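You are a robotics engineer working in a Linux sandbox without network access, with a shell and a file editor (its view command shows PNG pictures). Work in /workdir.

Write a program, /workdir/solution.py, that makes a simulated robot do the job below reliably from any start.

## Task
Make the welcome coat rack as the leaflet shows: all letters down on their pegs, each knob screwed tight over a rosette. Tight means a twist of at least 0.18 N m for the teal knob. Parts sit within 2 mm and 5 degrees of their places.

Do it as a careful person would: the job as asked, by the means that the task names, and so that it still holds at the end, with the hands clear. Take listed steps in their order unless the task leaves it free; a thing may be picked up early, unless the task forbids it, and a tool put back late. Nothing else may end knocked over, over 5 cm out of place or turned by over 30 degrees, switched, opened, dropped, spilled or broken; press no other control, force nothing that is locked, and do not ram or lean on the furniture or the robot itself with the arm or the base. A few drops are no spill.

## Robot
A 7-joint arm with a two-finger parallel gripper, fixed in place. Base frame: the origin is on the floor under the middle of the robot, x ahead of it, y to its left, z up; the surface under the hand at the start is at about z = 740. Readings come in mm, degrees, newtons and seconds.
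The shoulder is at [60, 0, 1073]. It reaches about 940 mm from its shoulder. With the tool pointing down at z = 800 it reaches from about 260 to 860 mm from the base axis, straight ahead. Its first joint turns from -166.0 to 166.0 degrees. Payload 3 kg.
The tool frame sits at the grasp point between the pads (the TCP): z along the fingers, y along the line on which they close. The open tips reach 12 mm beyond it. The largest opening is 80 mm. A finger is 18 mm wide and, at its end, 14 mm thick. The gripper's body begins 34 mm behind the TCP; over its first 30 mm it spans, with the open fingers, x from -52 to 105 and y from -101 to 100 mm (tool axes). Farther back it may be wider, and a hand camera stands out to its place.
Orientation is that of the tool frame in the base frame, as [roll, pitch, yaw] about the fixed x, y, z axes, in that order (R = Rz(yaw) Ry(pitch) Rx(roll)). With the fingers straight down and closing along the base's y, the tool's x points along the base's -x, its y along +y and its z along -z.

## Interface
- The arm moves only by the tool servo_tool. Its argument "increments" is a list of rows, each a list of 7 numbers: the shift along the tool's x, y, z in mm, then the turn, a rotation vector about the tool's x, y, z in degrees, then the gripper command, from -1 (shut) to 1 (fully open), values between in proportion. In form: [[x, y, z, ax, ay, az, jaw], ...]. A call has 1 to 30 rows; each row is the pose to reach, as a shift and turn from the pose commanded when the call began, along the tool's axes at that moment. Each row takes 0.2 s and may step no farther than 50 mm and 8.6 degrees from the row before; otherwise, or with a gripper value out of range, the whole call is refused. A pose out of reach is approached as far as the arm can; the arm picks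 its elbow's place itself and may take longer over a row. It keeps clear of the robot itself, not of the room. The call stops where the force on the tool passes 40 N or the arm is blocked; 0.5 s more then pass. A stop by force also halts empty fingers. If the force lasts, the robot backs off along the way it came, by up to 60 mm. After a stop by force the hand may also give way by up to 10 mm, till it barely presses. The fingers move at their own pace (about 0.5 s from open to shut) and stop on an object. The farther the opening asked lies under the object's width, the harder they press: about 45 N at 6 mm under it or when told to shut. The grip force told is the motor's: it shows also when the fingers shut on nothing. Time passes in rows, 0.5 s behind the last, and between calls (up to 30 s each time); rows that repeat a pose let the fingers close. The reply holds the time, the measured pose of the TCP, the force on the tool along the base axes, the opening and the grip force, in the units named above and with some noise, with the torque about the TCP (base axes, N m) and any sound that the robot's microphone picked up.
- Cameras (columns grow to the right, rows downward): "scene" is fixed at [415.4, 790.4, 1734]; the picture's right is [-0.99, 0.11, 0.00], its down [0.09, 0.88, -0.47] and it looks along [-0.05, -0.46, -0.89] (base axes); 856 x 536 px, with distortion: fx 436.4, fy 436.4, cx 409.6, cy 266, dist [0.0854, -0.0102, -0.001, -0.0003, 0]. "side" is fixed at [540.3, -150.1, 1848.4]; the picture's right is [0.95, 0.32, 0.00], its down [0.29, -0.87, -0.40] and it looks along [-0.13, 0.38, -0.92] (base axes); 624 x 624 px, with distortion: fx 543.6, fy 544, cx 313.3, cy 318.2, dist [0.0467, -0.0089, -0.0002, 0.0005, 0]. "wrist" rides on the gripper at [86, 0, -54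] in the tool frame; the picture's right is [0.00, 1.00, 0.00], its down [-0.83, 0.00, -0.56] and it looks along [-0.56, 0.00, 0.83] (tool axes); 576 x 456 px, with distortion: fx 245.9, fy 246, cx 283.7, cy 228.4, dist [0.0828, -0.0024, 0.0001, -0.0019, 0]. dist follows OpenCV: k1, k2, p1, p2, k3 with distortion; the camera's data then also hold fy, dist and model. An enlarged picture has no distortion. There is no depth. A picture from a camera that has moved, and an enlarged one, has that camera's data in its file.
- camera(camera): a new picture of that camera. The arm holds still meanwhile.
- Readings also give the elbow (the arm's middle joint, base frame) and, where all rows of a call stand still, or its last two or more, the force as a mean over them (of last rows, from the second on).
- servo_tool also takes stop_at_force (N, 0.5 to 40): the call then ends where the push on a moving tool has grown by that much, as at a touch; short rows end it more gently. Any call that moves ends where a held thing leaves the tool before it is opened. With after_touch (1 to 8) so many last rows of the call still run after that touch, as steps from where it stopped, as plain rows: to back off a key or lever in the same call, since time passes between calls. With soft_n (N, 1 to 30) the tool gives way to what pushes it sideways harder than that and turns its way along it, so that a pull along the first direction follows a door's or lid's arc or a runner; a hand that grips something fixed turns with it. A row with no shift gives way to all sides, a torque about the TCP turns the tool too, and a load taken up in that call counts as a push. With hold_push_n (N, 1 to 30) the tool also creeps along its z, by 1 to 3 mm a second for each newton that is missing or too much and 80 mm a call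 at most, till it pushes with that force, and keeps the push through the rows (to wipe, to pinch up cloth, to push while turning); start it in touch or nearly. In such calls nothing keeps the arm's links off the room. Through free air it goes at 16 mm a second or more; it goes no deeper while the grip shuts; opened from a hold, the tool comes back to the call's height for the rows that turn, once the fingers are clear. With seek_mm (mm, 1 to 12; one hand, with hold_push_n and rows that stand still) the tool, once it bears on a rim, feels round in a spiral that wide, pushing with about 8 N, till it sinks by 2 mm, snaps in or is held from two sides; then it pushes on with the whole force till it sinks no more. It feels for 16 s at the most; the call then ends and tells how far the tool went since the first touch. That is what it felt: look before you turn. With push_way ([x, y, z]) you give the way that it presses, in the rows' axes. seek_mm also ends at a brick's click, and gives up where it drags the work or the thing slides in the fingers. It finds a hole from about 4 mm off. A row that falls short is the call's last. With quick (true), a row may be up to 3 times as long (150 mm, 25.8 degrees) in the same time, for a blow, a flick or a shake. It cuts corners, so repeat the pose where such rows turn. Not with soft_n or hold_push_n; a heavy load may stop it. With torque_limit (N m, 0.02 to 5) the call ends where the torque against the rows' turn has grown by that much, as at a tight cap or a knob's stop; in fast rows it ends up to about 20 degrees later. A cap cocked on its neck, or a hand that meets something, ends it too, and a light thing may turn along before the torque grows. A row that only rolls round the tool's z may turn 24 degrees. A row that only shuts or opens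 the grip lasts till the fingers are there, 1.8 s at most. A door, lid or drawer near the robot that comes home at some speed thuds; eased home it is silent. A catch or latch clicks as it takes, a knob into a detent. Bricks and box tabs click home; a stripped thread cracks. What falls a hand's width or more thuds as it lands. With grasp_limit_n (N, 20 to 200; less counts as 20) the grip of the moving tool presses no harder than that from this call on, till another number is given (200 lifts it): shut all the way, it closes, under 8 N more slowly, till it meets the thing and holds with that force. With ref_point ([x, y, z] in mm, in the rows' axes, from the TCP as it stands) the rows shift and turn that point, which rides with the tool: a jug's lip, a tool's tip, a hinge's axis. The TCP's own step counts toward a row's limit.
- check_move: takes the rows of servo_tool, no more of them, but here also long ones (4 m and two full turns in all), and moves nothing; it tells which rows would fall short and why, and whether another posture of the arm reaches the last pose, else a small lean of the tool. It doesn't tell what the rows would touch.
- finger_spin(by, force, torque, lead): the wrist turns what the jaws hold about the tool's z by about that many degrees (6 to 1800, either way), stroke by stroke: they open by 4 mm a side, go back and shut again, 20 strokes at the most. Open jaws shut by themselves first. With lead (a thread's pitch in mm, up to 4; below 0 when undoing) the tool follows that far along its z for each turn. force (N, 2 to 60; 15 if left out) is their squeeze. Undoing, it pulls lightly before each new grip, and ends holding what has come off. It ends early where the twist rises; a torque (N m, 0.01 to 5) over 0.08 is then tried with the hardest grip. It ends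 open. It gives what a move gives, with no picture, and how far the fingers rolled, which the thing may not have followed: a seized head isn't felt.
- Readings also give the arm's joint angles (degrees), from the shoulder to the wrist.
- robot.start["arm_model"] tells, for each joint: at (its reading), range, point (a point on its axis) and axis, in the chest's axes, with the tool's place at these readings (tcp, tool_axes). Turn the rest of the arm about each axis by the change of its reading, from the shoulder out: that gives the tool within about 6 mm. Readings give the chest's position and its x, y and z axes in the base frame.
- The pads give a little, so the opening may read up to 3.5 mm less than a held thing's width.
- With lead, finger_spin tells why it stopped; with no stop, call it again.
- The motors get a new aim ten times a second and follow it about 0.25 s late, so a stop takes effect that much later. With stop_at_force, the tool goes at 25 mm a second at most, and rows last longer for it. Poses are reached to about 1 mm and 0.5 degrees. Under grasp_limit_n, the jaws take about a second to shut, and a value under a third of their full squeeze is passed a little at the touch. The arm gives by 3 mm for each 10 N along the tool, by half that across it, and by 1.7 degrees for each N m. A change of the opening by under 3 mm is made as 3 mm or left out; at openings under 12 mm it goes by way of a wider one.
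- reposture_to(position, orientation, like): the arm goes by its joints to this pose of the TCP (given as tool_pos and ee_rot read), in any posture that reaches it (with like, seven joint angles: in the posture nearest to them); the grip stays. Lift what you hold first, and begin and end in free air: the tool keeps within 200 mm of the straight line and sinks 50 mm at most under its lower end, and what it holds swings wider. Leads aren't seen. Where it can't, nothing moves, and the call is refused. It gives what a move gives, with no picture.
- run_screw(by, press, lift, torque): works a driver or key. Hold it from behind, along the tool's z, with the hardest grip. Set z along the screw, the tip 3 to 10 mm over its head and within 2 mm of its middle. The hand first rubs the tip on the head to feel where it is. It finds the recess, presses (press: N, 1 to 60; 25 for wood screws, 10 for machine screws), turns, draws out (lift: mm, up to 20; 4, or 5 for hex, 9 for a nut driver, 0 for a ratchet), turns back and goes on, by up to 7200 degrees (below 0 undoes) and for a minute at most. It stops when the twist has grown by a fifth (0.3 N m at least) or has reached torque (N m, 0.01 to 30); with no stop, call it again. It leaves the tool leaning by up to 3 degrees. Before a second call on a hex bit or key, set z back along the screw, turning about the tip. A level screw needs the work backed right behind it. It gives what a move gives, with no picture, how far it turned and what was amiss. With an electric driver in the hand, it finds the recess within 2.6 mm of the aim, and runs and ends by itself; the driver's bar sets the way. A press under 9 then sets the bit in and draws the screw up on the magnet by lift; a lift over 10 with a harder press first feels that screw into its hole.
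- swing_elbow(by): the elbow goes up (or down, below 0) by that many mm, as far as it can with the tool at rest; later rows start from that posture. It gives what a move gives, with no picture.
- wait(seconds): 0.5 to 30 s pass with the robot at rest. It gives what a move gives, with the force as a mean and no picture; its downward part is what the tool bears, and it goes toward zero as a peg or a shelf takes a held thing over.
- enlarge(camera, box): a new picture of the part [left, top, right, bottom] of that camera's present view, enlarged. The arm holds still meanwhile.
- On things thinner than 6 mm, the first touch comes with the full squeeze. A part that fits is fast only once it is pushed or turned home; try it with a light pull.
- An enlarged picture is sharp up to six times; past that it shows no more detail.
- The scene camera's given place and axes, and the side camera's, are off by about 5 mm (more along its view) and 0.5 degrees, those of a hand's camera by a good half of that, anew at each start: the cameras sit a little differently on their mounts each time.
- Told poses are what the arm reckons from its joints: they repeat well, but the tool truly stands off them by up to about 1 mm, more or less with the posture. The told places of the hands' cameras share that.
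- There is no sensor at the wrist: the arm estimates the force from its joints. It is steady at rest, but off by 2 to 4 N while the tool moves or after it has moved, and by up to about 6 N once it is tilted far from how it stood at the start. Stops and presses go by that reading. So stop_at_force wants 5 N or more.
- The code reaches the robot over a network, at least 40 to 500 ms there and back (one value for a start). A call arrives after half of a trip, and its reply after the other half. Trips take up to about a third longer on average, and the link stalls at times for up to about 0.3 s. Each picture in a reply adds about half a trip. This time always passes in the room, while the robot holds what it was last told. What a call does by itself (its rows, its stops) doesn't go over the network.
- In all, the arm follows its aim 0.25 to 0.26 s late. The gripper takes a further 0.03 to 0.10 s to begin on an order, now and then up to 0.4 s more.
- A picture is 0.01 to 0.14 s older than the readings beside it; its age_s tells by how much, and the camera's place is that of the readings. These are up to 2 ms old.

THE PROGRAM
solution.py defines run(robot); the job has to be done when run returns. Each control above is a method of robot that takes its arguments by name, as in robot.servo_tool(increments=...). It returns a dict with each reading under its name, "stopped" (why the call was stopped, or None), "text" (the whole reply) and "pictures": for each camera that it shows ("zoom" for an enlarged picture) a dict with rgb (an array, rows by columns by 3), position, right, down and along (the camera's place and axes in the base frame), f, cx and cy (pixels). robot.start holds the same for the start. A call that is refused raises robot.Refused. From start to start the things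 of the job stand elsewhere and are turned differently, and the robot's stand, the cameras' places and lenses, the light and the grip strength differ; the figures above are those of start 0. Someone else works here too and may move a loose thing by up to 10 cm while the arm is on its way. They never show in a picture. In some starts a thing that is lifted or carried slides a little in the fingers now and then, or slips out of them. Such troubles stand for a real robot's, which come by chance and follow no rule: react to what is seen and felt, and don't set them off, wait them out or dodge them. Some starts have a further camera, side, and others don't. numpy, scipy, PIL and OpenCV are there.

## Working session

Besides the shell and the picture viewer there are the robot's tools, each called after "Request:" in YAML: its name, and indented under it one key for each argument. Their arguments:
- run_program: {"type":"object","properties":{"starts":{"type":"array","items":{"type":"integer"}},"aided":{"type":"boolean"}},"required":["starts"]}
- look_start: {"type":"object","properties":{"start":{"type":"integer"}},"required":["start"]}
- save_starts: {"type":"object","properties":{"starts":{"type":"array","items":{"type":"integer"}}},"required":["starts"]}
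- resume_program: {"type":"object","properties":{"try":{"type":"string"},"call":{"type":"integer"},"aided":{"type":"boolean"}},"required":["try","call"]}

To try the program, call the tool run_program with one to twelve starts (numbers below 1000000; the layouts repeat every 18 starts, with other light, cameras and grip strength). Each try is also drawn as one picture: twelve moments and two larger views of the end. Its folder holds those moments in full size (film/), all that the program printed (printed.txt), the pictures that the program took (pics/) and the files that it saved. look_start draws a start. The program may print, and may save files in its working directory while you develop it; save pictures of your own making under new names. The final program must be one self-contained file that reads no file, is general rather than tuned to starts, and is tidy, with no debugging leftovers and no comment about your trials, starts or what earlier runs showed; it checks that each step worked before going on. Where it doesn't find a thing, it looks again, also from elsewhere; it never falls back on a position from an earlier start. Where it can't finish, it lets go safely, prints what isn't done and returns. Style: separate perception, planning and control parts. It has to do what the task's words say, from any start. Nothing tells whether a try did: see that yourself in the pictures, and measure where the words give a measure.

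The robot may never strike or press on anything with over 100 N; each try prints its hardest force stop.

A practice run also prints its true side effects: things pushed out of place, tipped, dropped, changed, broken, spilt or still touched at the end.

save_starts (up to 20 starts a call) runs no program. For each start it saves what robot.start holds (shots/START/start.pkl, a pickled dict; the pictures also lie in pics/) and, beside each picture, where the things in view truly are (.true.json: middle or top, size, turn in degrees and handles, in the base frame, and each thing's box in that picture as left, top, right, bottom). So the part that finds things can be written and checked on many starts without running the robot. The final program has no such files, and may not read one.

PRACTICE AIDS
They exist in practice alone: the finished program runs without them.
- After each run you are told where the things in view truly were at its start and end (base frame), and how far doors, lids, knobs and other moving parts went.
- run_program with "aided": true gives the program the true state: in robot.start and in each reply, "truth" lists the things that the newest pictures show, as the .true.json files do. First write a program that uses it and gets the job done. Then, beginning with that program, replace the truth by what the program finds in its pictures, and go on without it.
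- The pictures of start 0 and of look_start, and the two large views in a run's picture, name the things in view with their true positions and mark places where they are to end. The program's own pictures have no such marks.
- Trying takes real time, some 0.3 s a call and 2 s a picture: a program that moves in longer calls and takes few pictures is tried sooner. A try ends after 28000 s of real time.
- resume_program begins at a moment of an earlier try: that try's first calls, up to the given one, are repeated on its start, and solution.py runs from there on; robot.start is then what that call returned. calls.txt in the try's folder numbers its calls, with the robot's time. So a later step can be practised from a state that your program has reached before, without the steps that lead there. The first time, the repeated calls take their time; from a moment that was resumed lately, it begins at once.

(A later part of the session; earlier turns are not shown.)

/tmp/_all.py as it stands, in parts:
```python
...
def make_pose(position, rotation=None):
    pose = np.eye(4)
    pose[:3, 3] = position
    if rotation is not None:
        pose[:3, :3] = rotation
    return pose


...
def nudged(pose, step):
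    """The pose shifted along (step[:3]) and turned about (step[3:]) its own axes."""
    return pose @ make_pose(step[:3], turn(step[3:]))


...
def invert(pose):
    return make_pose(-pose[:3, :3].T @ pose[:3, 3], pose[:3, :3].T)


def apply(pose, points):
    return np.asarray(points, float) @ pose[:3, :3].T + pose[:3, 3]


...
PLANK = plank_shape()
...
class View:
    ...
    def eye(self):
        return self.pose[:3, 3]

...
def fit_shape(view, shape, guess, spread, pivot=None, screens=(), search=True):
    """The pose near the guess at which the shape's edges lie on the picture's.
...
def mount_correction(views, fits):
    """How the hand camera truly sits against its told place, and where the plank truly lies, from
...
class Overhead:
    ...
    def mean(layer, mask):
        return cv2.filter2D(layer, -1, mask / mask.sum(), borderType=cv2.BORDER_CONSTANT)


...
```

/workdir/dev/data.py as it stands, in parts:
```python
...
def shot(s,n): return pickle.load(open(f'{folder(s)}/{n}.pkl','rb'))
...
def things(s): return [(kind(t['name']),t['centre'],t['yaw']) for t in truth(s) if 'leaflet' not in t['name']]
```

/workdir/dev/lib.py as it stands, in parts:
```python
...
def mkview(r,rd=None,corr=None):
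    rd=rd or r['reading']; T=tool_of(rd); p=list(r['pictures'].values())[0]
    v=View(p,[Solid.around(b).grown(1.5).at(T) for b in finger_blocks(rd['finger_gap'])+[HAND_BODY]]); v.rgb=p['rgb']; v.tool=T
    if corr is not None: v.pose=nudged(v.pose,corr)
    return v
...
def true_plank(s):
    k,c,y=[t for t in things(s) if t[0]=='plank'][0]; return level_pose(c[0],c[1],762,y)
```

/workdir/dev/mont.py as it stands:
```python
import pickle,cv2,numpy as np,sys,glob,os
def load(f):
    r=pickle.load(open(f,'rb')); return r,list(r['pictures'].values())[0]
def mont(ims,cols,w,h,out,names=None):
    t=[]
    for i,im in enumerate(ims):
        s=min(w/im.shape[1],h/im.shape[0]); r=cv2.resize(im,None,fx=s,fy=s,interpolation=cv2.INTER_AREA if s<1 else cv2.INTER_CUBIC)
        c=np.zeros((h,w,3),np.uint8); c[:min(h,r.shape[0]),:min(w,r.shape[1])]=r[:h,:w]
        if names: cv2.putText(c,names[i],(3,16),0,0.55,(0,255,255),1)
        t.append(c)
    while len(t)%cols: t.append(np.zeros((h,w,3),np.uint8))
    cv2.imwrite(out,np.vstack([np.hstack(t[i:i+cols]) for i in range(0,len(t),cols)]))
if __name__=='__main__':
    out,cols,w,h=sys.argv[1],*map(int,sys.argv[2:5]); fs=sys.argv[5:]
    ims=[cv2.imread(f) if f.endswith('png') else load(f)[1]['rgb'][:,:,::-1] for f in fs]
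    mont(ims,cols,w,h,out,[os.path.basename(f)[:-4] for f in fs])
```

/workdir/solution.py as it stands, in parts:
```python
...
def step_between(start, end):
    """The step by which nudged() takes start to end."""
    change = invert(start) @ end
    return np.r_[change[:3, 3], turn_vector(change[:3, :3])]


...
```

```bash
cd /workdir; cat dev/exp/ctl.py dev/exp/survey.py dev/lib.py dev/data.py dev/t_hand.py; ls runs; ls runs/006_start11 | head -80
```

```text
import pickle
SHOULDER = np.array([60.0, 0.0, 1073.0])
FINGERS_DOWN = turn([180, 0, 0])
def hand_pose(position, yaw, pitch=0.0):
    return make_pose(position, turn([0, 0, yaw]) @ FINGERS_DOWN @ turn([0, pitch, 0]))
def split_turn(pose):
    level = pose[:3, :3] @ FINGERS_DOWN.T
    yaw = math.degrees(math.atan2(level[1, 0] - level[0, 1], level[0, 0] + level[1, 1]))
    roll = (yaw - heading(pose[:3, 3] - SHOULDER) - 45) % 360 + 45
    return roll, turn_vector(turn([0, 0, -yaw]) @ level)
def glide(start, end, pace=40.0, turn_pace=7.5):
    (r0, t0), (r1, t1) = split_turn(start), split_turn(end)
    def at(s):
        p = (1 - s) * start[:3, 3] + s * end[:3, 3]
        yaw = heading(p - SHOULDER) + (1 - s) * r0 + s * r1
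        return make_pose(p, turn([0, 0, yaw]) @ turn((1 - s) * t0 + s * t1) @ FINGERS_DOWN)
    probe = [at(s) for s in np.linspace(0, 1, 9)]
    steps = np.array([step_between(a, b) for a, b in zip(probe, probe[1:])]) * 8
    count = max(np.linalg.norm(steps[:, :3], axis=1).max() / pace, np.linalg.norm(steps[:, 3:], axis=1).max() / turn_pace, 1)
    return [at(s) for s in np.linspace(0, 1, math.ceil(count) + 1)[1:]]
class Arm:
    def __init__(s, robot):
        s.robot = robot; s.opening = 80.0; s.note(robot.start)
    def note(s, r):
        s.last = r
        s.pose = make_pose(r["tool_pos"], Rotation.from_euler("xyz", r["ee_rot"], degrees=True).as_matrix())
        s.gap = r["finger_gap"]; s.force = np.array(r["ft_force"]); return r
    def follow(s, poses, **kw):
        for i in range(0, len(poses), 30):
            rows = [[*map(float, step_between(s.pose, p)), s.opening / 40 - 1] for p in poses[i:i + 30]]
            if s.note(s.robot.servo_tool(increments=rows, **kw))["stopped"]:
                print('   STOP', s.last['stopped']); return False
        return True
    def move(s, pose, pace=40.0, **kw):
        return s.follow(glide(s.pose, pose, pace) + [pose], **kw)
    def jaws(s, opening):
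        s.opening = opening; return s.follow([s.pose] * 3)
    def fix(s, pose):
        for i in range(3):
            if level_distance(s.pose, pose) < 0.3: break
            s.follow([shifted(pose, 2 * UP), pose, pose])
    def snap(s, name, box=None, cam='wrist'):
        r = s.robot.camera(camera=cam) if box is None else s.robot.enlarge(camera=cam, box=box)
        r = dict(r); r['reading'] = {k: v for k, v in s.last.items() if k != 'pictures'}
        pickle.dump(r, open(name + '.pkl', 'wb')); return r
    def show(s, t):
        l = s.last
        print(t, l['tool_pos'], l['ee_rot'], 'F', l['ft_force'], 'M', l['moment'], l['finger_gap'], l['grip_force'], 'j', l['joint angles'], [x for x in l['text'].split('\n')[9:] if not any(k in x for k in ('chest', 'joints allow', 'elbow', 'so far', 'joint angles'))])
def wrist_reach(pose):
    z=pose[:3,2]; f=pose[:3,3]-207*z; out=f-SHOULDER; u=unit(out-(out@z)*z)
    return np.linalg.norm(f-88*u-SHOULDER)
def run(robot):
    a = Arm(robot)
    t=[x for x in robot.start['truth'] if x['name']=='blue plank'][0]
    PL=level_pose(*t['centre'][:2],0,t['yaw'])
    if PL[:3,1]@(PL[:3,3]-SHOULDER)<0: PL=PL@level_pose(0,0,0,180)
    pickle.dump(robot.start,open('start.pkl','wb'))
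    a.move(shifted(a.pose,(1045-a.pose[2,3])*UP))
    k=0
    for x,y in ((-300,-120),(-300,70),(-20,50),(240,50),(240,-120),(-20,-130)):
        p=apply(PL,[x,y,1045])
        while True:
            az=heading(p-SHOULDER); H=hand_pose(p,az+180)
            if wrist_reach(H)<690: break
            p=p-10*turn([0,0,az])[:,0]
        a.move(H); a.snap(f's{k}'); k+=1
    py=heading(PL[:3,0])
    for k,(x,y,z,yaw,pitch) in enumerate(((0,-20,940,-90,10),(0,-45,850,-90,28),(-110,-20,860,0,0),(110,-20,860,180,0))):
        a.move(hand_pose(apply(PL,[x,y,z]),py+yaw,pitch)); a.snap(f'c{k}')
    f=open('log.txt','w'); import sys,contextlib
    with contextlib.redirect_stdout(f):
        a.show('before'); a.note(robot.swing_elbow(by=200)); a.show('swing'); print(a.last['elbow'])
        for r,rel in ((400,180),(330,180),(330,90),(330,270),(330,340),(380,340),(450,340),(450,180)):
            az=heading(PL[:3,3]-SHOULDER)
            H=hand_pose(SHOULDER*[1,1,0]+turn([0,0,az])@[r,0,800],az+rel); a.move(shifted(H,20*UP)); a.move(H); a.show(f'near {r} {rel}'); print(a.last['elbow'])
    f.close()
import glob,os,sys
sys.path.insert(0,'/workdir/dev')
_src=''.join(open(f).read() for f in sorted(glob.glob('/workdir/src/*.py')))
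open('/tmp/_all.py','w').write(_src)
exec(compile(_src,'/tmp/_all.py','exec'))
from data import *
from mont import mont
import time
np.set_printoptions(precision=2,suppress=True,linewidth=200)
def tool_of(rd): return make_pose(rd["tool_pos"], Rotation.from_euler("xyz", rd["ee_rot"], degrees=True).as_matrix())
def mkview(r,rd=None,corr=None):
    rd=rd or r['reading']; T=tool_of(rd); p=list(r['pictures'].values())[0]
    v=View(p,[Solid.around(b).grown(1.5).at(T) for b in finger_blocks(rd['finger_gap'])+[HAND_BODY]]); v.rgb=p['rgb']; v.tool=T
    if corr is not None: v.pose=nudged(v.pose,corr)
    return v
def overlay(v,shape,pose,screens=(),scale=2,im=None,crop=False):
    im=cv2.resize(v.rgb[:,:,::-1],None,fx=scale,fy=scale,interpolation=cv2.INTER_CUBIC) if im is None else im
    px,n,sc,m=expected_edges(v,shape,pose,pose,screens)
    off=nearest_edges(v,px,n,1.5+2.5*sc)
    for p,o,s in zip(px,off,sc):
        c=(0,255,0) if abs(o)<s else (0,0,255) if np.isfinite(o) else (255,0,255)
        q=((p+.5)*scale-.5); cv2.circle(im,(int(q[0]*16),int(q[1]*16)),20,c,-1,cv2.LINE_AA,4)
    if crop:
        lo=np.maximum((px.min(0)-12)*scale,0).astype(int); hi=((px.max(0)+12)*scale).astype(int); im=im[lo[1]:hi[1],lo[0]:hi[0]]
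    return im
SH=np.array([60,0,1073.])
def true_plank(s):
    k,c,y=[t for t in things(s) if t[0]=='plank'][0]; return level_pose(c[0],c[1],762,y)
import sys,glob,pickle,json,numpy as np
sys.path.insert(0,'/workdir')
from truth import truth
LEAF={0:(735,433,-44),1:(578,585,-42),2:(622,520,-57),3:(632,477,-49),4:(631,631,-47),5:(615,488,-45),6:(601,662,-47),7:(663,573,-51),8:(588,666,-48),9:(663,599,-46),10:(847,-58,-93),11:(763,183,-96),12:(833,-77,-90),13:(598,565,-43),14:(795,401,-45),15:(584,559,-46),16:(605,552,-47),17:(723,536,-44)}
def folder(s): return glob.glob(f'/workdir/runs/00[89]_start{s}')[0]
def shot(s,n): return pickle.load(open(f'{folder(s)}/{n}.pkl','rb'))
def kind(n): return n.split()[1].upper() if 'letter' in n else n.split()[-1]
def things(s): return [(kind(t['name']),t['centre'],t['yaw']) for t in truth(s) if 'leaflet' not in t['name']]
from lib import *
cal=pickle.load(open('calib.pkl','rb')); c,pl=cal[11]
def L(run,n):
    r=pickle.load(open(f'/workdir/runs/{run}_start11/{n}.pkl','rb'))
    rd=r.get('reading') or pickle.load(open(f'/workdir/runs/{run}_start11/{n}.pk','rb'))
    return mkview(r,rd,c)
T0={'W':level_pose(499,466,740,29),'E':level_pose(340,417,740,-3),'L':level_pose(378,584,740,95),'R':level_pose(472,-226,740,80),'K':level_pose(559,-250,740,0)}
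ims=[]
for n,run,k in (('W','005','W'),('E','005','E'),('L','005','L'),('R','006','rosette'),('K','006','knob')):
    sh=SHAPES[k]; g=T0[n]
    for m in ('pre','prez','grip'):
        v=L(run,f'{n}_{m}'); f=fit_shape(v,sh,g,np.array([3,3,.1,.05,.05,10 if n=='R' else 3])); g=f.pose
        f6=fit_shape(v,sh,g,np.array([3,3,3,3,3,3]),search=False)
        print(n,m,step_between(T0[n],g)[[0,1,5]],'%.2f %d'%(f.support,f.edge_count),' free',step_between(g,f6.pose),'%.2f'%f6.support)
        if m=='prez': ims.append(overlay(v,sh,g,crop=True))
    hold=invert(v.tool)@g; print('   hold',hold[:3,3])
    for m in ('hov','hovz'):
        v=L(run,f'{n}_{m}'); f=fit_shape(v,sh,v.tool@hold,np.array([2,.5,2,.5,4,.5]),pivot=v.tool)
        print(n,m,step_between(v.tool,f.pose@invert(hold)),'%.2f %d'%(f.support,f.edge_count), 'sd',np.sqrt(np.diag(np.linalg.inv(f.information+np.diag(np.array([2,.5,2,.5,4,.5])**-2.)))))
        if m=='hov':
            fp=fit_shape(v,PLANK,pl,np.array([2,2,.5,.1,.1,.5]),screens=[sh.solid.at(f.pose).grown(1)])
            print('   plank',step_between(pl,fp.pose),'%.2f %d'%(fp.support,fp.edge_count),'part in plank',step_between(fp.pose,f.pose))
        else: ims.append(overlay(v,sh,f.pose,crop=True))
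mont(ims,4,480,420,'/tmp/m.png')
002_start6
003_start11
004_start17
005_start11
006_start11
007_start11
008_start0
008_start1
008_start10
008_start15
008_start17
008_start5
009_start11
009_start12
009_start13
009_start14
009_start16
009_start2
009_start3
009_start4
009_start6
009_start7
009_start8
009_start9
K_done.pkl
K_donez.pkl
K_grip.pkl
K_hov.pkl
K_hovz.pkl
K_on.pkl
K_pre.pkl
K_prez.pkl
K_spin0.pkl
K_spin1.pkl
K_spin2.pkl
K_spin3.pkl
R_done.pkl
R_donez.pkl
R_grip.pkl
R_hov.pkl
R_hovz.pkl
R_pre.pkl
R_prez.pkl
calls.txt
film
film.png
pics
printed.txt
solution.py
```

```bash
cd /workdir/dev; cat > t_off.py <<'E'
from lib import *
for s in (11,0,2):
    for n in 's0 s1 s2 s3 s4 s5 c0 c1 c2 c3'.split():
        r=shot(s,n); v=mkview(r); 
        st=step_between(v.tool,v.pose)
        print(s,n,st[:3],st[3:], 'base', v.tool[:3,:3]@(st[:3]-[86,0,-54]), r['reading']['joint angles'])
for run in ('005','006'):
  for f in sorted(glob.glob(f'/workdir/runs/{run}_start11/*.pkl')):
    r=pickle.load(open(f,'rb'))
    try: rd=r.get('reading') or pickle.load(open(f[:-1],'rb'))
    except: continue
    v=mkview(r,rd); st=step_between(v.tool,v.pose); print(os.path.basename(f),st[:3],rd['tool_pos'],rd['ee_rot'])
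print(r['text']); print(rd['text'])
E
python3 t_off.py; cat ../runs/005_start11/solution.py | tail -40
```

```text
11 s0 [ 87.37   0.27 -54.  ] [-26.83 -26.89  87.14] base [-1.12 -0.83  0.  ] [57.6, -3.3, -10.1, 126.6, -0.5, 56.5, 0.2]
11 s1 [ 87.45  -0.11 -53.79] [-26.83 -26.89  87.09] base [-1.12 -0.92 -0.2 ] [50.5, 22.7, -17.7, 92.4, 7.3, 66.4, -4.2]
11 s2 [ 86.74  -0.58 -53.71] [-26.87 -26.75  87.1 ] base [-0.61 -0.72 -0.3 ] [38.7, -0.8, -27.2, 123.5, -0.5, 56.8, 0.4]
11 s3 [ 86.63  -0.8  -54.05] [-26.8  -26.81  87.07] base [-0.83 -0.6   0.05] [22.1, 3.2, -38.8, 119.5, 2.7, 58.2, -2.0]
11 s4 [ 86.06  -0.95 -53.9 ] [-26.74 -26.71  87.14] base [-0.43 -0.85 -0.1 ] [15.7, -31.9, -37.2, 147.8, -21.8, 60.4, 17.3]
11 s5 [ 87.32  -0.69 -53.79] [-26.89 -26.77  87.26] base [-1.07 -1.03 -0.2 ] [38.3, -33.5, -20.9, 153.3, -13.7, 59.4, 11.4]
11 c0 [ 87.11  -0.39 -53.56] [-26.86 -26.82  87.07] base [-1.16 -0.4  -0.25] [38.9, 2.0, -29.0, 135.9, 3.6, 52.1, 6.4]
11 c1 [ 86.67  -0.5  -53.59] [-26.82 -26.76  87.14] base [-0.78 -0.51 -0.04] [37.6, 20.4, -28.0, 128.1, 14.6, 63.0, -2.3]
11 c2 [ 87.01   0.62 -54.15] [-26.81 -26.84  87.15] base [-0.6  -1.02  0.15] [34.4, 12.8, -10.7, 138.6, 5.0, 28.9, -71.5]
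11 c3 [ 85.42  -0.7  -53.95] [-26.74 -26.79  87.02] base [-0.69 -0.59 -0.05] [45.4, 11.7, -46.0, 145.1, 17.9, 28.0, 73.2]
0 s0 [ 86.9    1.28 -53.8 ] [-26.74 -26.82  87.14] base [-1.54 -0.23 -0.2 ] [56.1, -22.2, 6.9, 145.9, 3.3, 56.2, -2.6]
0 s1 [ 87.11   1.44 -53.75] [-26.76 -26.83  87.1 ] base [-1.81 -0.16 -0.25] [51.5, 9.1, 6.0, 110.9, -1.2, 60.2, 0.8]
0 s2 [ 87.76   0.71 -53.71] [-26.79 -26.86  86.99] base [-1.88 -0.24 -0.3 ] [35.6, 5.8, -6.3, 115.3, 0.8, 58.8, -0.4]
0 s3 [ 87.89   0.03 -53.69] [-26.83 -26.86  87.05] base [-1.88 -0.24 -0.3 ] [22.9, 27.7, -18.6, 85.1, 9.1, 69.0, -5.4]
0 s4 [ 88.09  -0.05 -53.91] [-26.8  -26.71  87.07] base [-2.09  0.04 -0.1 ] [21.6, 3.5, -24.2, 118.6, 1.8, 58.0, -1.0]
0 s5 [ 87.49   0.54 -54.1 ] [-26.81 -26.81  87.12] base [-1.58 -0.09  0.1 ] [34.7, -23.7, -11.2, 147.0, -5.6, 56.4, 4.4]
0 c0 [ 87.24   1.19 -53.56] [-26.83 -26.81  87.08] base [-1.76 -0.04 -0.21] [37.8, 9.4, -11.9, 125.7, -1.1, 54.7, -17.2]
0 c1 [ 87.46   1.07 -53.65] [-26.82 -26.79  87.06] base [-1.8  -0.24 -0.35] [39.9, 13.1, -7.6, 138.0, 3.5, 29.2, -14.4]
0 c2 [ 85.28   1.35 -54.01] [-26.82 -26.85  87.08] base [-1.47 -0.43  0.  ] [29.5, 12.0, 7.8, 139.7, -3.7, 28.0, -94.1]
0 c3 [ 87.17  -1.12 -53.69] [-26.83 -26.82  87.07] base [-1.62  0.07 -0.3 ] [41.2, 23.1, -26.2, 124.9, 17.3, 35.7, 48.9]
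2 s0 [ 86.19  -0.94 -54.  ] [-26.83 -26.75  87.21] base [ 0.94 -0.22  0.  ] [44.9, -6.2, 43.2, 127.8, 4.9, 57.0, -3.4]
2 s1 [ 85.87  -0.31 -54.  ] [-26.72 -26.8   87.14] base [0.33 0.06 0.  ] [46.3, 24.7, 36.4, 94.1, -15.5, 66.4, 9.2]
2 s2 [ 85.48  -0.61 -53.95] [-26.68 -26.78  87.19] base [ 0.81  0.04 -0.05] [25.1, -0.5, 27.4, 123.1, 0.3, 57.1, -0.2]
2 s3 [ 85.36   0.07 -53.8 ] [-26.68 -26.85  87.14] base [ 0.54  0.34 -0.2 ] [11.7, 4.0, 13.8, 117.7, -1.2, 58.6, 0.9]
2 s4 [ 85.3   -0.06 -53.6 ] [-26.74 -26.86  87.13] base [ 0.69  0.15 -0.4 ] [8.7, -23.6, 8.7, 146.9, 4.3, 56.5, -3.2]
2 s5 [ 85.54  -0.18 -53.9 ] [-26.7  -26.78  87.23] base [ 0.4   0.29 -0.1 ] [33.7, -34.5, 22.4, 153.6, 14.1, 59.6, -11.7]
2 c0 [ 85.46  -0.52 -54.12] [-26.72 -26.78  87.14] base [0.76 0.01 0.02] [23.6, 2.5, 27.5, 135.3, 0.5, 52.3, 6.9]
2 c1 [ 85.48  -0.25 -54.36] [-26.73 -26.76  87.1 ] base [0.62 0.26 0.07] [25.4, 20.2, 25.4, 127.7, -5.9, 62.3, 11.6]
2 c2 [ 86.8   -1.   -53.85] [-26.85 -26.76  87.18] base [ 1.28  0.12 -0.15] [20.7, 16.6, 41.2, 138.4, -21.5, 30.7, -54.8]
2 c3 [ 85.81   0.82 -54.3 ] [-26.72 -26.85  87.1 ] base [0.72 0.43 0.3 ] [26.7, 9.1, 10.7, 144.3, -3.6, 26.8, 86.6]
C_done.pkl [ 85.58  -0.56 -53.75] [592.7, 520.0, 793.2] [179.8, -0.1, 100.9]
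C_grip.pkl [ 85.4   -0.58 -54.2 ] [571.3, 152.1, 774.3] [179.9, 0.0, 92.3]
C_hov.pkl [ 85.41  -0.53 -54.2 ] [591.9, 521.2, 793.8] [179.8, 0.0, 101.0]
C_hovz.pkl [ 85.41  -0.53 -54.3 ] [591.9, 521.2, 793.8] [179.8, 0.0, 101.0]
C_pre.pkl [ 85.5   -0.87 -54.  ] [572.0, 151.6, 785.9] [180.0, 0.0, 92.3]
C_prez.pkl [ 85.5   -0.87 -54.  ] [572.0, 151.6, 785.9] [180.0, 0.0, 92.3]
E_done.pkl [ 87.1    0.92 -53.65] [569.2, 192.6, 805.6] [180.0, 0.1, -89.2]
E_grip.pkl [ 85.4   0.8 -54.1] [335.8, 416.6, 755.5] [-180.0, -0.2, -3.5]
E_hov.pkl [ 87.01   0.82 -54.1 ] [569.2, 192.0, 799.8] [180.0, 0.2, -89.2]
E_hovz.pkl [ 87.01   0.82 -54.1 ] [569.2, 192.0, 799.8] [180.0, 0.2, -89.2]
E_pre.pkl [ 85.5    0.89 -54.  ] [335.2, 416.7, 784.8] [-180.0, -0.2, -3.5]
E_prez.pkl [ 85.61   0.99 -54.  ] [335.2, 416.7, 784.8] [-180.0, -0.2, -3.5]
K_grip.pkl [ 86.69  -0.98 -53.84] [558.8, -249.8, 768.5] [-179.7, -0.1, -180.0]
K_hov.pkl [ 86.73  -1.24 -53.95] [497.0, -60.7, 823.6] [-180.0, 0.1, -179.3]
K_hovz.pkl [ 86.73  -1.34 -54.05] [497.0, -60.7, 823.6] [-180.0, 0.1, -179.3]
K_on.pkl [ 86.92  -0.94 -53.95] [497.2, -61.4, 806.7] [-180.0, 0.1, -179.3]
K_pre.pkl [ 86.7   -0.88 -54.74] [558.1, -249.9, 813.3] [-179.6, -0.1, 180.0]
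K_prez.pkl [ 86.7   -0.88 -54.84] [558.1, -249.9, 813.3] [-179.6, -0.1, 180.0]
K_spin0.pkl [ 87.21  -0.43 -53.81] [498.6, -59.6, 803.2] [179.9, 0.4, -149.5]
K_spin1.pkl [ 87.26  -0.51 -53.81] [498.6, -59.6, 803.2] [179.9, 0.4, -149.5]
K_spin2.pkl [ 87.21  -0.43 -53.81] [498.6, -59.6, 803.2] [179.9, 0.4, -149.5]
L_done.pkl [ 85.22  -0.71 -54.2 ] [570.1, 151.0, 804.9] [180.0, 0.0, 90.8]
L_grip.pkl [ 86.76   0.41 -53.8 ] [378.0, 572.2, 755.4] [-180.0, 0.0, -85.3]
L_hov.pkl [ 85.24  -0.76 -53.8 ] [570.1, 151.0, 800.1] [180.0, 0.2, 90.9]
L_hovz.pkl [ 85.34  -0.86 -53.8 ] [570.1, 151.0, 800.1] [180.0, 0.2, 90.9]
L_pre.pkl [ 87.02   0.83 -54.  ] [377.7, 572.7, 785.1] [-180.0, 0.0, -85.3]
L_prez.pkl [ 87.12   0.84 -54.1 ] [377.7, 572.7, 785.1] [-180.0, 0.0, -85.3]
M_done.pkl [ 86.81   0.41 -54.05] [572.2, -15.4, 805.2] [180.0, 0.1, -89.2]
M_grip.pkl [ 85.34   0.88 -54.14] [383.5, 125.6, 769.9] [-178.9, -4.9, -0.2]
M_hov.pkl [ 87.1    0.72 -53.85] [572.4, -15.1, 799.8] [180.0, 0.1, -89.2]
M_hovz.pkl [ 87.2    0.72 -53.95] [572.4, -15.1, 799.8] [180.0, 0.1, -89.2]
M_pre.pkl [ 85.84   0.59 -54.21] [452.9, 99.0, 811.6] [-178.9, -4.6, -0.4]
M_prez.pkl [ 85.94   0.69 -54.21] [452.9, 99.0, 811.6] [-178.9, -4.6, -0.4]
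O_done.pkl [ 85.71   0.66 -53.91] [582.5, 48.4, 805.1] [-177.9, -5.7, -15.8]
O_grip.pkl [ 86.16  -1.23 -53.76] [205.4, 286.4, 740.1] [179.8, 0.1, 142.4]
O_hov.pkl [ 85.75   0.75 -54.01] [582.9, 48.6, 799.6] [-177.9, -5.7, -15.8]
O_hovz.pkl [ 85.75   0.75 -54.01] [582.9, 48.6, 799.6] [-177.9, -5.7, -15.8]
O_pre.pkl [ 85.98  -1.17 -54.2 ] [204.9, 286.4, 770.0] [179.8, 0.2, 142.4]
O_prez.pkl [ 85.92  -1.25 -54.2 ] [204.9, 286.4, 770.0] [179.8, 0.2, 142.4]
R_done.pkl [ 86.53  -0.89 -53.85] [496.8, -60.8, 813.6] [-180.0, 0.1, -179.2]
R_grip.pkl [ 86.93  -0.58 -53.91] [470.3, -227.6, 753.3] [179.7, 0.2, -174.9]
R_hov.pkl [ 86.72  -0.59 -54.15] [496.6, -60.7, 807.8] [-180.0, 0.1, -179.2]
R_hovz.pkl [ 86.72  -0.59 -54.15] [496.6, -60.7, 807.8] [-180.0, 0.1, -179.2]
R_pre.pkl [ 87.03  -0.72 -54.01] [470.1, -227.2, 784.2] [179.7, 0.2, -175.0]
R_prez.pkl [ 87.03  -0.72 -54.11] [470.1, -227.2, 784.2] [179.7, 0.2, -175.0]
W_done.pkl [ 86.79   0.71 -54.  ] [567.5, 275.5, 805.2] [-179.9, -0.2, -89.2]
W_grip.pkl [ 85.42   0.53 -53.65] [478.8, 455.2, 756.0] [179.8, 0.1, 28.8]
W_hov.pkl [ 87.01   0.87 -54.2 ] [568.3, 275.3, 800.1] [-180.0, 0.2, -89.3]
W_hovz.pkl [ 87.11   0.87 -54.2 ] [568.3, 275.3, 800.1] [-180.0, 0.2, -89.3]
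W_pre.pkl [ 85.55   0.54 -53.8 ] [478.8, 455.3, 785.2] [179.8, 0.2, 28.8]
W_prez.pkl [ 85.46   0.49 -53.8 ] [478.8, 455.3, 785.2] [179.8, 0.2, 28.8]
K_done.pkl [ 86.87  -0.41 -54.09] [496.1, -59.9, 848.9] [-179.9, -0.4, -153.7]
K_donez.pkl [ 86.87  -0.4  -53.99] [496.1, -59.9, 848.9] [-179.9, -0.4, -153.7]
K_grip.pkl [ 86.81  -0.87 -53.8 ] [558.0, -250.2, 778.1] [-179.5, 0.2, 179.8]
K_hov.pkl [ 87.22  -0.24 -54.31] [497.0, -60.0, 816.6] [179.7, 0.2, -134.6]
K_hovz.pkl [ 87.22  -0.24 -54.31] [497.0, -60.0, 816.6] [179.7, 0.2, -134.6]
K_on.pkl [ 87.18  -0.08 -54.  ] [497.3, -60.2, 816.2] [179.6, -0.2, -134.0]
K_pre.pkl [ 86.81  -0.78 -53.8 ] [558.9, -250.1, 800.1] [-179.7, 0.2, -180.0]
K_prez.pkl [ 86.91  -0.78 -53.8 ] [558.9, -250.1, 800.1] [-179.7, 0.2, -180.0]
K_spin0.pkl [ 85.14  -0.13 -54.06] [497.5, -60.0, 814.1] [-179.5, -0.3, 45.9]
K_spin1.pkl [ 85.02   0.44 -53.75] [496.9, -59.6, 811.9] [179.8, -0.1, 45.6]
K_spin2.pkl [ 85.3    0.11 -54.05] [496.4, -59.7, 809.0] [179.5, -0.1, 44.9]
K_spin3.pkl [ 87.14  -0.5  -54.19] [496.3, -59.9, 808.8] [-179.9, -0.4, -153.7]
R_done.pkl [ 86.51  -0.87 -53.81] [496.8, -60.2, 809.8] [179.6, -0.2, -179.3]
R_donez.pkl [ 86.51  -0.87 -53.81] [496.8, -60.2, 809.8] [179.6, -0.2, -179.3]
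R_grip.pkl [ 86.77  -0.62 -53.75] [471.0, -227.0, 753.7] [-179.8, 0.1, -175.0]
R_hov.pkl [ 86.7   -0.44 -54.1 ] [496.6, -60.5, 801.7] [180.0, -0.2, -179.3]
R_hovz.pkl [ 86.7   -0.54 -54.1 ] [496.6, -60.5, 801.7] [180.0, -0.2, -179.3]
R_pre.pkl [ 86.71  -0.78 -54.4 ] [470.7, -226.6, 784.7] [179.7, -0.2, -175.0]
R_prez.pkl [ 86.71  -0.78 -54.4 ] [470.7, -226.6, 784.7] [179.7, -0.2, -175.0]
2.10 times; it has an f, cx and cy of its own
time: 9.4
tool_pos: [470.7, -226.6, 784.7]
ee_rot: [179.7, -0.2, -175.0]
ft_force: [-0.4, 1.3, -0.6]
moment: [-0.19, -0.03, 0.04]
finger_gap: 62.0
grip_force: 0.1
joint angles: [7.4, 26.2, -30.5, 139.5, 37.3, 22.0, -60.8]
elbow: [267.1, -15.2, 1324.9]
joints allow a turn about the tool's z of: [200.0, -220.0]
chest position: [0.2, -0.0, 1073.1]
chest axes: [[1.0, 0.0, 0.0], [0.0, 1.0, 0.0], [0.0, 0.0, 1.0]]
       ('L',frame(378,584,95)@frame(-12.58,22.73,-.2)@frame(12.25,-21.5,0),-54.75,-11),
       ('C',frame(595,524,-20)@frame(2,-1.07,-.53),-.5,0),
       ('O',frame(463,565,69)@frame(-.69,.5,.29),56.5,0),
       ('M',frame(380,146,35)@frame(-1.59,-21.3,-.43)@frame(0,21.5,0),123.5,-23)]
    for n,T,sx,gx in L:
        G=T@frame(gx,0,0); H=PL@frame(sx+gx,35,0)
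        flip=0 if 70<rel(yawof(G),G[:3,3])<380 else 180
        g=G[:2,3];h=H[:2,3]
        a.move([*a.p[:2],830]); go([*g,830],yawof(G)+flip,jaw=J(70))
        a.move([*g,785]); snap(n+'_pre'); snap(n+'_prez',[150,110,426,330])
        a.move([*g,755.5]); a.move(jaw=-1,hold=4); show(n+' grip'); snap(n+'_grip',[130,200,446,450])
        a.move([*g,815]); show('lift'); go([*h,815],yawof(H)+flip)
        a.move([*h,800]); fix([*h,800]); show('hover'); snap(n+'_hov'); snap(n+'_hovz',[130,200,446,450])
        for z in (794,792,790,788,784,780,778.5,777.5,776.5,775.5):
            a.move([*a.p[:2],z],step=1,hold=2); show(f'  z{z}')
            if a.last['ft_force'][2]>12 or a.last['stopped']: break
        a.move(jaw=J(66),hold=3); show('open'); a.move(a.p+[0,0,30]); snap(n+'_done')
    for c,sx in (((472,-226),145),):
        H=PL@frame(sx,-41,0); h=H[:2,3]; g=np.array([472,-226])+Rot.from_euler('z',80,degrees=True).apply([-1,1,0])[:2]
        a.move([*a.p[:2],830]); go([*g,830],80+15+90,jaw=J(62))
        a.move([*g,785]); snap('R_pre'); snap('R_prez',[150,110,426,330])
        a.move([*g,754]); a.move(jaw=-1,hold=4); show('R grip'); snap('R_grip',[130,200,446,450])
        a.move([*g,820]); show('lift'); go([*h,820],yawof(H)-90)
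        a.move([*h,808]); fix([*h,808]); show('hover'); snap('R_hov'); snap('R_hovz',[180,260,396,430])
        for z in (799,797,795,793,790,785,780,777,776,775,774):
            a.move([*a.p[:2],z],step=1,hold=2); show(f'  z{z}')
            if a.last['ft_force'][2]>12 or a.last['stopped']: break
        a.move(jaw=J(60),hold=3); show('open'); a.move(a.p+[0,0,40]); snap('R_done')
        g=np.array([559-.3,-250-.7])
        a.move([*a.p[:2],840]); go([*g,840],180,jaw=J(56))
        a.move([*g,800]); snap('K_pre'); snap('K_prez',[150,110,426,330])
        a.move([*g,768]); a.move(jaw=-1,hold=4); show('K grip'); snap('K_grip',[130,200,446,450])
        a.move([*g,835]); show('lift'); go([*h,835],yawof(H)-90)
        a.move([*h,823]); fix([*h,823]); show('hover'); snap('K_hov'); snap('K_hovz',[180,230,396,400])
        for z in (813,811,810,809,808,807,806,805):
            a.move([*a.p[:2],z],step=1,hold=2); show(f'  z{z}')
            if a.last['ft_force'][2]>8 or a.last['stopped']: break
        snap('K_on',[180,230,396,400])
        for i in range(3):
            a.last=robot.finger_spin(by=360,lead=1.0,torque=0.25); print(a.last['text']); snap(f'K_spin{i}',[180,230,396,400])
```

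```bash
cd /workdir/dev; cat > t_off2.py <<'E'
from lib import *
cal=pickle.load(open('calib.pkl','rb'))
for s in range(18):
    A=[];B=[];rv=[]
    for n in 's0 s1 s2 s3 s4 s5 c0 c1 c2 c3'.split():
        v=mkview(shot(s,n)); A.append(np.c_[v.tool[:3,:3],np.eye(3)[:,:2]]); B.append(v.eye-v.tool[:3,3]); rv.append(step_between(v.tool,v.pose)[3:])
    A=np.vstack(A);B=np.concatenate(B); x=np.linalg.lstsq(A,B,rcond=None)[0]
    print(s,x,'res %.2f'%np.std(A@x-B),np.mean(rv,0),'plank-true',cal[s][1][:2,3]-true_plank(s)[:2,3], cal[s][0])
print(things(0)[:3])
E
python3 t_off2.py; cat ../truth.py
```

```text
0 [ 86.22   0.06 -53.81  -1.58  -0.1 ] res 0.13 [-26.8  -26.82  87.08] plank-true [-0.89  0.17] [-3.46 -2.3  -3.39 -0.11 -0.02 -0.03]
1 [ 86.27  -0.02 -53.79   0.23  -1.35] res 0.19 [-26.76 -26.69  87.04] plank-true [ 0.88 -0.68] [ 5.31  1.42  2.61  0.02  0.19 -0.11]
2 [ 86.3    0.08 -53.93   0.9    0.28] res 0.17 [-26.74 -26.8   87.16] plank-true [1.54 0.46] [ 1.22 -0.41 -0.13 -0.02 -0.01 -0.31]
3 [ 86.02   0.01 -53.88  -0.26  -1.19] res 0.16 [-26.76 -26.76  87.02] plank-true [-0.23 -0.52] [-0.12  2.29 -2.38 -0.24 -0.02  0.4 ]
4 [ 86.23  -0.06 -53.87   0.92  -0.74] res 0.18 [-26.73 -26.79  87.14] plank-true [ 1.7  -0.33] [-1.99 -2.3  -0.16 -0.02  0.14 -0.26]
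5 [ 86.25   0.07 -53.83   1.07   0.61] res 0.22 [-26.79 -26.82  87.08] plank-true [1.94 1.67] [ 2.39 -2.23  0.51 -0.19  0.26 -0.14]
6 [ 87.02  -0.05 -53.31  -0.37   1.35] res 0.18 [-26.79 -26.71  87.  ] plank-true [0.43 2.98] [-0.74  4.1   0.41 -0.35  0.19 -0.02]
7 [ 86.25   0.02 -53.9    0.15  -1.18] res 0.18 [-26.84 -26.8   87.09] plank-true [ 0.63 -0.14] [ 1.11 -0.54 -2.36 -0.25  0.02  0.08]
8 [ 86.48  -0.16 -53.88   0.98   1.13] res 0.22 [-26.84 -26.84  87.  ] plank-true [1.87 1.13] [ 1.04  0.82 -0.72 -0.25 -0.3   0.05]
9 [ 86.08   0.25 -53.88   0.79   0.67] res 0.18 [-26.83 -26.9   87.15] plank-true [1.19 1.66] [-1.19 -1.88  3.98  0.13 -0.04  0.24]
10 [ 86.26   0.14 -53.86   1.18   0.66] res 0.16 [-26.77 -26.8   87.05] plank-true [ 1.52 -0.06] [ 0.01 -0.61 -0.11 -0.    0.22  0.25]
11 [ 86.2    0.15 -53.89  -0.68  -0.83] res 0.18 [-26.82 -26.8   87.12] plank-true [-0.46 -0.5 ] [ 1.25  0.75  1.57 -0.13 -0.33  0.13]
12 [ 86.17  -0.01 -53.92  -1.02   0.94] res 0.24 [-26.81 -26.77  87.01] plank-true [-0.74  1.04] [ 1.98  1.5  -0.73 -0.13 -0.16 -0.03]
13 [ 86.38   0.05 -53.89   1.08  -0.07] res 0.15 [-26.78 -26.83  87.14] plank-true [0.66 1.09] [-2.5  -1.94 -0.17 -0.15  0.13  0.18]
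14 [ 86.14   0.04 -53.97  -1.13   0.44] res 0.17 [-26.8  -26.74  87.06] plank-true [-0.88  0.84] [ 0.07 -1.75  2.77 -0.43  0.11 -0.35]
15 [ 86.21  -0.08 -53.95   0.58   1.3 ] res 0.18 [-26.85 -26.79  87.12] plank-true [1.27 2.63] [ 0.25  0.18  1.36  0.   -0.21  0.06]
16 [ 86.16   0.   -53.9   -1.24  -0.47] res 0.15 [-26.71 -26.7   87.01] plank-true [ 0.22 -0.37] [ 3.07 -2.54 -0.62 -0.26  0.18  0.07]
17 [ 86.17  -0.02 -53.96  -0.92  -0.24] res 0.16 [-26.86 -26.8   87.  ] plank-true [-0.33  0.6 ] [ 2.73  1.89  0.86 -0.04 -0.22  0.06]
[('plank', [539.0, 234.0, 761.0], -46.0), ('W', [303.0, 451.0, 748.0], -145.0), ('E', [268.0, 285.0, 748.0], -66.0)]
import json,glob
def truth(s):
    out={}
    for f in sorted(glob.glob(f'/workdir/shots/{s}/pics/*.true.json')):
        for t in json.load(open(f))['things']:
            out[(t['name'],tuple(t['centre']))]=t
    return list(out.values())
```

```bash
cd /workdir/dev; cat t_plank2.py; cat > t_off3.py <<'E'
from lib import *
cal=pickle.load(open('calib.pkl','rb'))
out={}
for s in range(18):
    vs=[mkview(shot(s,n)) for n in 'c0 c1 c2 c3'.split()]
    allv=vs+[mkview(shot(s,n)) for n in 's0 s1 s2 s3 s4 s5'.split()]
    A=np.vstack([np.c_[v.tool[:3,:3],np.eye(3)[:,:2]] for v in allv]);B=np.concatenate([v.eye-v.tool[:3,3] for v in allv]); x=np.linalg.lstsq(A,B,rcond=None)[0]
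    Rm=Rotation.from_matrix([v.tool[:3,:3].T@v.pose[:3,:3] for v in allv]).mean().as_matrix()
    mA=nudged(make_pose(x[:3],Rm),cal[s][0])
    m0=invert(vs[0].tool)@vs[0].pose
    for v in vs: v.pose=v.tool@m0
    fits=[fit_shape(v,PLANK,cal[s][1],np.array([3,3,2,.3,.3,.6])) for v in vs]
    c,pl=mount_correction(vs,fits); mB=nudged(m0,c)
    res=[step_between(pl,v.tool@mB@invert(v.pose)@f.pose) for v,f in zip(vs,fits)]
    d=invert(mA)@mB
    print(s,'mountB-A in tool',mB[:3,3]-mA[:3,3],step_between(mA,mB)[3:],'at tcp',apply(mB@invert(mA),[0,0,10])-[0,0,10],'res',np.abs(res).max(0),'pl-true',pl[:3,3]-true_plank(s)[:3,3])
    out[s]=(mB,pl)
pickle.dump(out,open('mount.pkl','wb'))
E
python3 t_off3.py
```

```text
from lib import *
import lib
# residual of plank body edges by side and by viewing angle, with pose from pegs only
cal=pickle.load(open('calib.pkl','rb'))
PEGS=Shape(PLANK.pieces[1:],PLANK.corners); BODY=Shape(PLANK.pieces[:1],PLANK.corners)
rows=[];prow=[]
for s in range(18):
    c,pl=cal[s]
    for i in range(4):
        v=mkview(shot(s,f'c{i}'),corr=c)
        f=fit_shape(v,PEGS,pl,np.array([1,1,.5,.05,.05,.2]),search=False)
        for sh,out in ((BODY,rows),(PEGS,prow)):
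            eye=apply(invert(f.pose),v.eye); P,al,sl=sh.edges(eye); W=apply(f.pose,P); k=v.shows(W); P=P[k]
            px,n,sc,m=expected_edges(v,sh,f.pose,f.pose,())
            off=nearest_edges(v,px,n,1.5+2.5*sc)
            if sh is BODY:
                o=al[k][:,[1,0]]*[1,-1]; mo=(m[:,:2]*o).sum(1); sight=eye-P
                lean=np.degrees(np.arctan2(-(sight[:,:2]*o).sum(1),sight[:,2]))
                out+=list(np.c_[o,lean,off*np.sign(mo)/np.linalg.norm(m[:,:3],axis=1)])
            else:
                cen=np.array([c_ for _,c_ in PINS]); j=np.linalg.norm(P[:,None,:2]-cen,axis=2).argmin(1)
                ax=np.c_[cen[j],np.clip(P[:,2],2,12)]; sg=np.sign(((px-v.project(apply(f.pose,ax)))*n).sum(1))
                out+=list(np.c_[j,P[:,2],off*sg/np.linalg.norm(m[:,:3],axis=1),np.full(len(j),s)])
R=np.array(rows); R=R[np.isfinite(R[:,3])]
for name,o in (('+x',(1,0)),('-x',(-1,0)),('+y',(0,1)),('-y',(0,-1))):
    k=R[:,:2]@o>0.999
    print(name,[(a,round(float(np.median(R[k&(R[:,2]>=a)&(R[:,2]<a+15),3])),2)) for a in range(-60,75,15) if (k&(R[:,2]>=a)&(R[:,2]<a+15)).sum()>20])
k=np.abs(R[:,:2]).max(1)<0.999; print('notch',np.median(R[k,3]))
Q=np.array(prow); Q=Q[np.isfinite(Q[:,2])]
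for nm,k in (('peg',Q[:,0]<14),('stud',Q[:,0]>=14)):
    print(nm,[(a,round(float(np.median(Q[k&(Q[:,1]>=a)&(Q[:,1]<b),2])),2)) for a,b in ((-1,.1),(.1,7),(7,13.5),(13.5,15),(15,18.5),(18.5,22)) if (k&(Q[:,1]>=a)&(Q[:,1]<b)).sum()>20])
0 mountB-A in tool [ 0.05  0.05 -0.29] [-0.04  0.03 -0.02] at tcp [ 0.01  0.11 -0.35] res [0.05 0.13 0.26 0.3  0.04 0.08] pl-true [0.67 0.29 0.03]
1 mountB-A in tool [-0.09 -0.1   0.6 ] [-0.08  0.03 -0.06] at tcp [-0.19 -0.01  0.48] res [0.11 0.08 0.26 0.23 0.07 0.04] pl-true [0.97 0.94 0.09]
2 mountB-A in tool [-0.04  0.02 -0.15] [-0.02  0.04 -0.12] at tcp [-0.06  0.16 -0.18] res [0.13 0.1  0.24 0.35 0.03 0.01] pl-true [0.64 0.39 0.22]
3 mountB-A in tool [ 0.29  0.08 -0.25] [-0.11 -0.03  0.08] at tcp [ 0.17 -0.02 -0.4 ] res [0.17 0.21 0.15 0.31 0.05 0.09] pl-true [0.17 0.84 0.18]
4 mountB-A in tool [-0.07 -0.07 -0.77] [-0.02  0.03  0.1 ] at tcp [-0.09 -0.08 -0.81] res [0.1  0.13 0.23 0.28 0.04 0.04] pl-true [1.07 0.71 0.31]
5 mountB-A in tool [ 0.09 -0.03 -0.09] [-0.04 -0.03  0.04] at tcp [ 0.04 -0.11 -0.16] res [0.09 0.2  0.39 0.28 0.05 0.1 ] pl-true [ 0.78  1.08 -0.08]
6 mountB-A in tool [ 0.2   0.   -0.79] [-0.11 -0.01  0.01] at tcp [ 0.07 -0.02 -0.95] res [0.22 0.2  0.29 0.22 0.06 0.09] pl-true [1.02 1.83 1.15]
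7 mountB-A in tool [ 0.46 -0.22 -0.09] [-0.07  0.08 -0.12] at tcp [ 0.37  0.01 -0.2 ] res [0.09 0.28 0.16 0.31 0.06 0.08] pl-true [0.37 0.88 0.4 ]
8 mountB-A in tool [ 0.41 -0.13 -0.26] [-0.02  0.    0.06] at tcp [ 0.39 -0.16 -0.29] res [0.19 0.12 0.22 0.31 0.03 0.04] pl-true [ 0.64 -0.19  0.31]
9 mountB-A in tool [ 0.25 -0.16 -1.02] [ 0.01  0.08 -0.15] at tcp [ 0.26  0.08 -1.01] res [0.28 0.09 0.24 0.23 0.05 0.08] pl-true [0.33 1.02 0.81]
10 mountB-A in tool [ 0.26  0.04 -0.21] [-0.04  0.   -0.02] at tcp [ 0.22  0.06 -0.26] res [0.45 0.23 0.41 0.34 0.19 0.08] pl-true [ 0.3  -0.58  0.64]
11 mountB-A in tool [ 0.09 -0.19 -0.12] [-0.    0.07 -0.13] at tcp [ 0.09  0.   -0.12] res [0.15 0.2  0.09 0.29 0.07 0.08] pl-true [0.2  0.2  0.34]
12 mountB-A in tool [ 0.2  -0.11  0.08] [-0.07  0.    0.08] at tcp [ 0.12 -0.14 -0.03] res [0.05 0.2  0.17 0.3  0.11 0.08] pl-true [ 0.22  0.18 -0.53]
13 mountB-A in tool [ 0.05  0.04 -0.17] [-0.05 -0.01 -0.  ] at tcp [-0.01  0.03 -0.25] res [0.15 0.12 0.13 0.34 0.05 0.06] pl-true [-0.34  1.21  0.08]
14 mountB-A in tool [-0.02 -0.03 -0.07] [ 0.   -0.04  0.06] at tcp [-0.02 -0.14 -0.07] res [0.07 0.21 0.3  0.34 0.06 0.1 ] pl-true [ 0.37  0.32 -0.08]
15 mountB-A in tool [ 0.07 -0.04 -0.21] [-0.04 -0.06  0.09] at tcp [ 0.03 -0.19 -0.27] res [0.06 0.15 0.25 0.3  0.01 0.06] pl-true [0.92 1.12 0.42]
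16 mountB-A in tool [-0.08 -0.05 -0.46] [-0.06 -0.    0.01] at tcp [-0.14 -0.06 -0.55] res [0.06 0.11 0.17 0.28 0.03 0.04] pl-true [1.72 0.43 0.93]
17 mountB-A in tool [ 0.14 -0.07  0.29] [-0.01  0.01  0.09] at tcp [ 0.13 -0.11  0.28] res [0.09 0.04 0.24 0.26 0.12 0.04] pl-true [ 0.52  0.69 -0.24]
```

```bash
cd /workdir/dev; cat > t_rk.py <<'E'
from lib import *
cal=pickle.load(open('calib.pkl','rb')); c,pl=cal[11]
def L(run,n):
    r=pickle.load(open(f'/workdir/runs/{run}_start11/{n}.pkl','rb'))
    rd=r.get('reading') or pickle.load(open(f'/workdir/runs/{run}_start11/{n}.pk','rb'))
    return mkview(r,rd,c)
ims=[]
for run,n in (('006','R_prez'),('006','R_grip'),('006','R_hovz'),('006','R_donez'),('006','K_prez'),('006','K_grip'),('006','K_hovz'),('006','K_donez')):
    v=L(run,n); ims.append(v.rgb[:,:,::-1])
mont(ims,4,480,420,'/tmp/m.png')
E
python3 t_rk.py; cat mont.py
```

```text
import pickle,cv2,numpy as np,sys,glob,os
def load(f):
    r=pickle.load(open(f,'rb')); return r,list(r['pictures'].values())[0]
def mont(ims,cols,w,h,out,names=None):
    t=[]
    for i,im in enumerate(ims):
        s=min(w/im.shape[1],h/im.shape[0]); r=cv2.resize(im,None,fx=s,fy=s,interpolation=cv2.INTER_AREA if s<1 else cv2.INTER_CUBIC)
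        c=np.zeros((h,w,3),np.uint8); c[:min(h,r.shape[0]),:min(w,r.shape[1])]=r[:h,:w]
        if names: cv2.putText(c,names[i],(3,16),0,0.55,(0,255,255),1)
        t.append(c)
    while len(t)%cols: t.append(np.zeros((h,w,3),np.uint8))
    cv2.imwrite(out,np.vstack([np.hstack(t[i:i+cols]) for i in range(0,len(t),cols)]))
if __name__=='__main__':
    out,cols,w,h=sys.argv[1],*map(int,sys.argv[2:5]); fs=sys.argv[5:]
    ims=[cv2.imread(f) if f.endswith('png') else load(f)[1]['rgb'][:,:,::-1] for f in fs]
    mont(ims,cols,w,h,out,[os.path.basename(f)[:-4] for f in fs])
```

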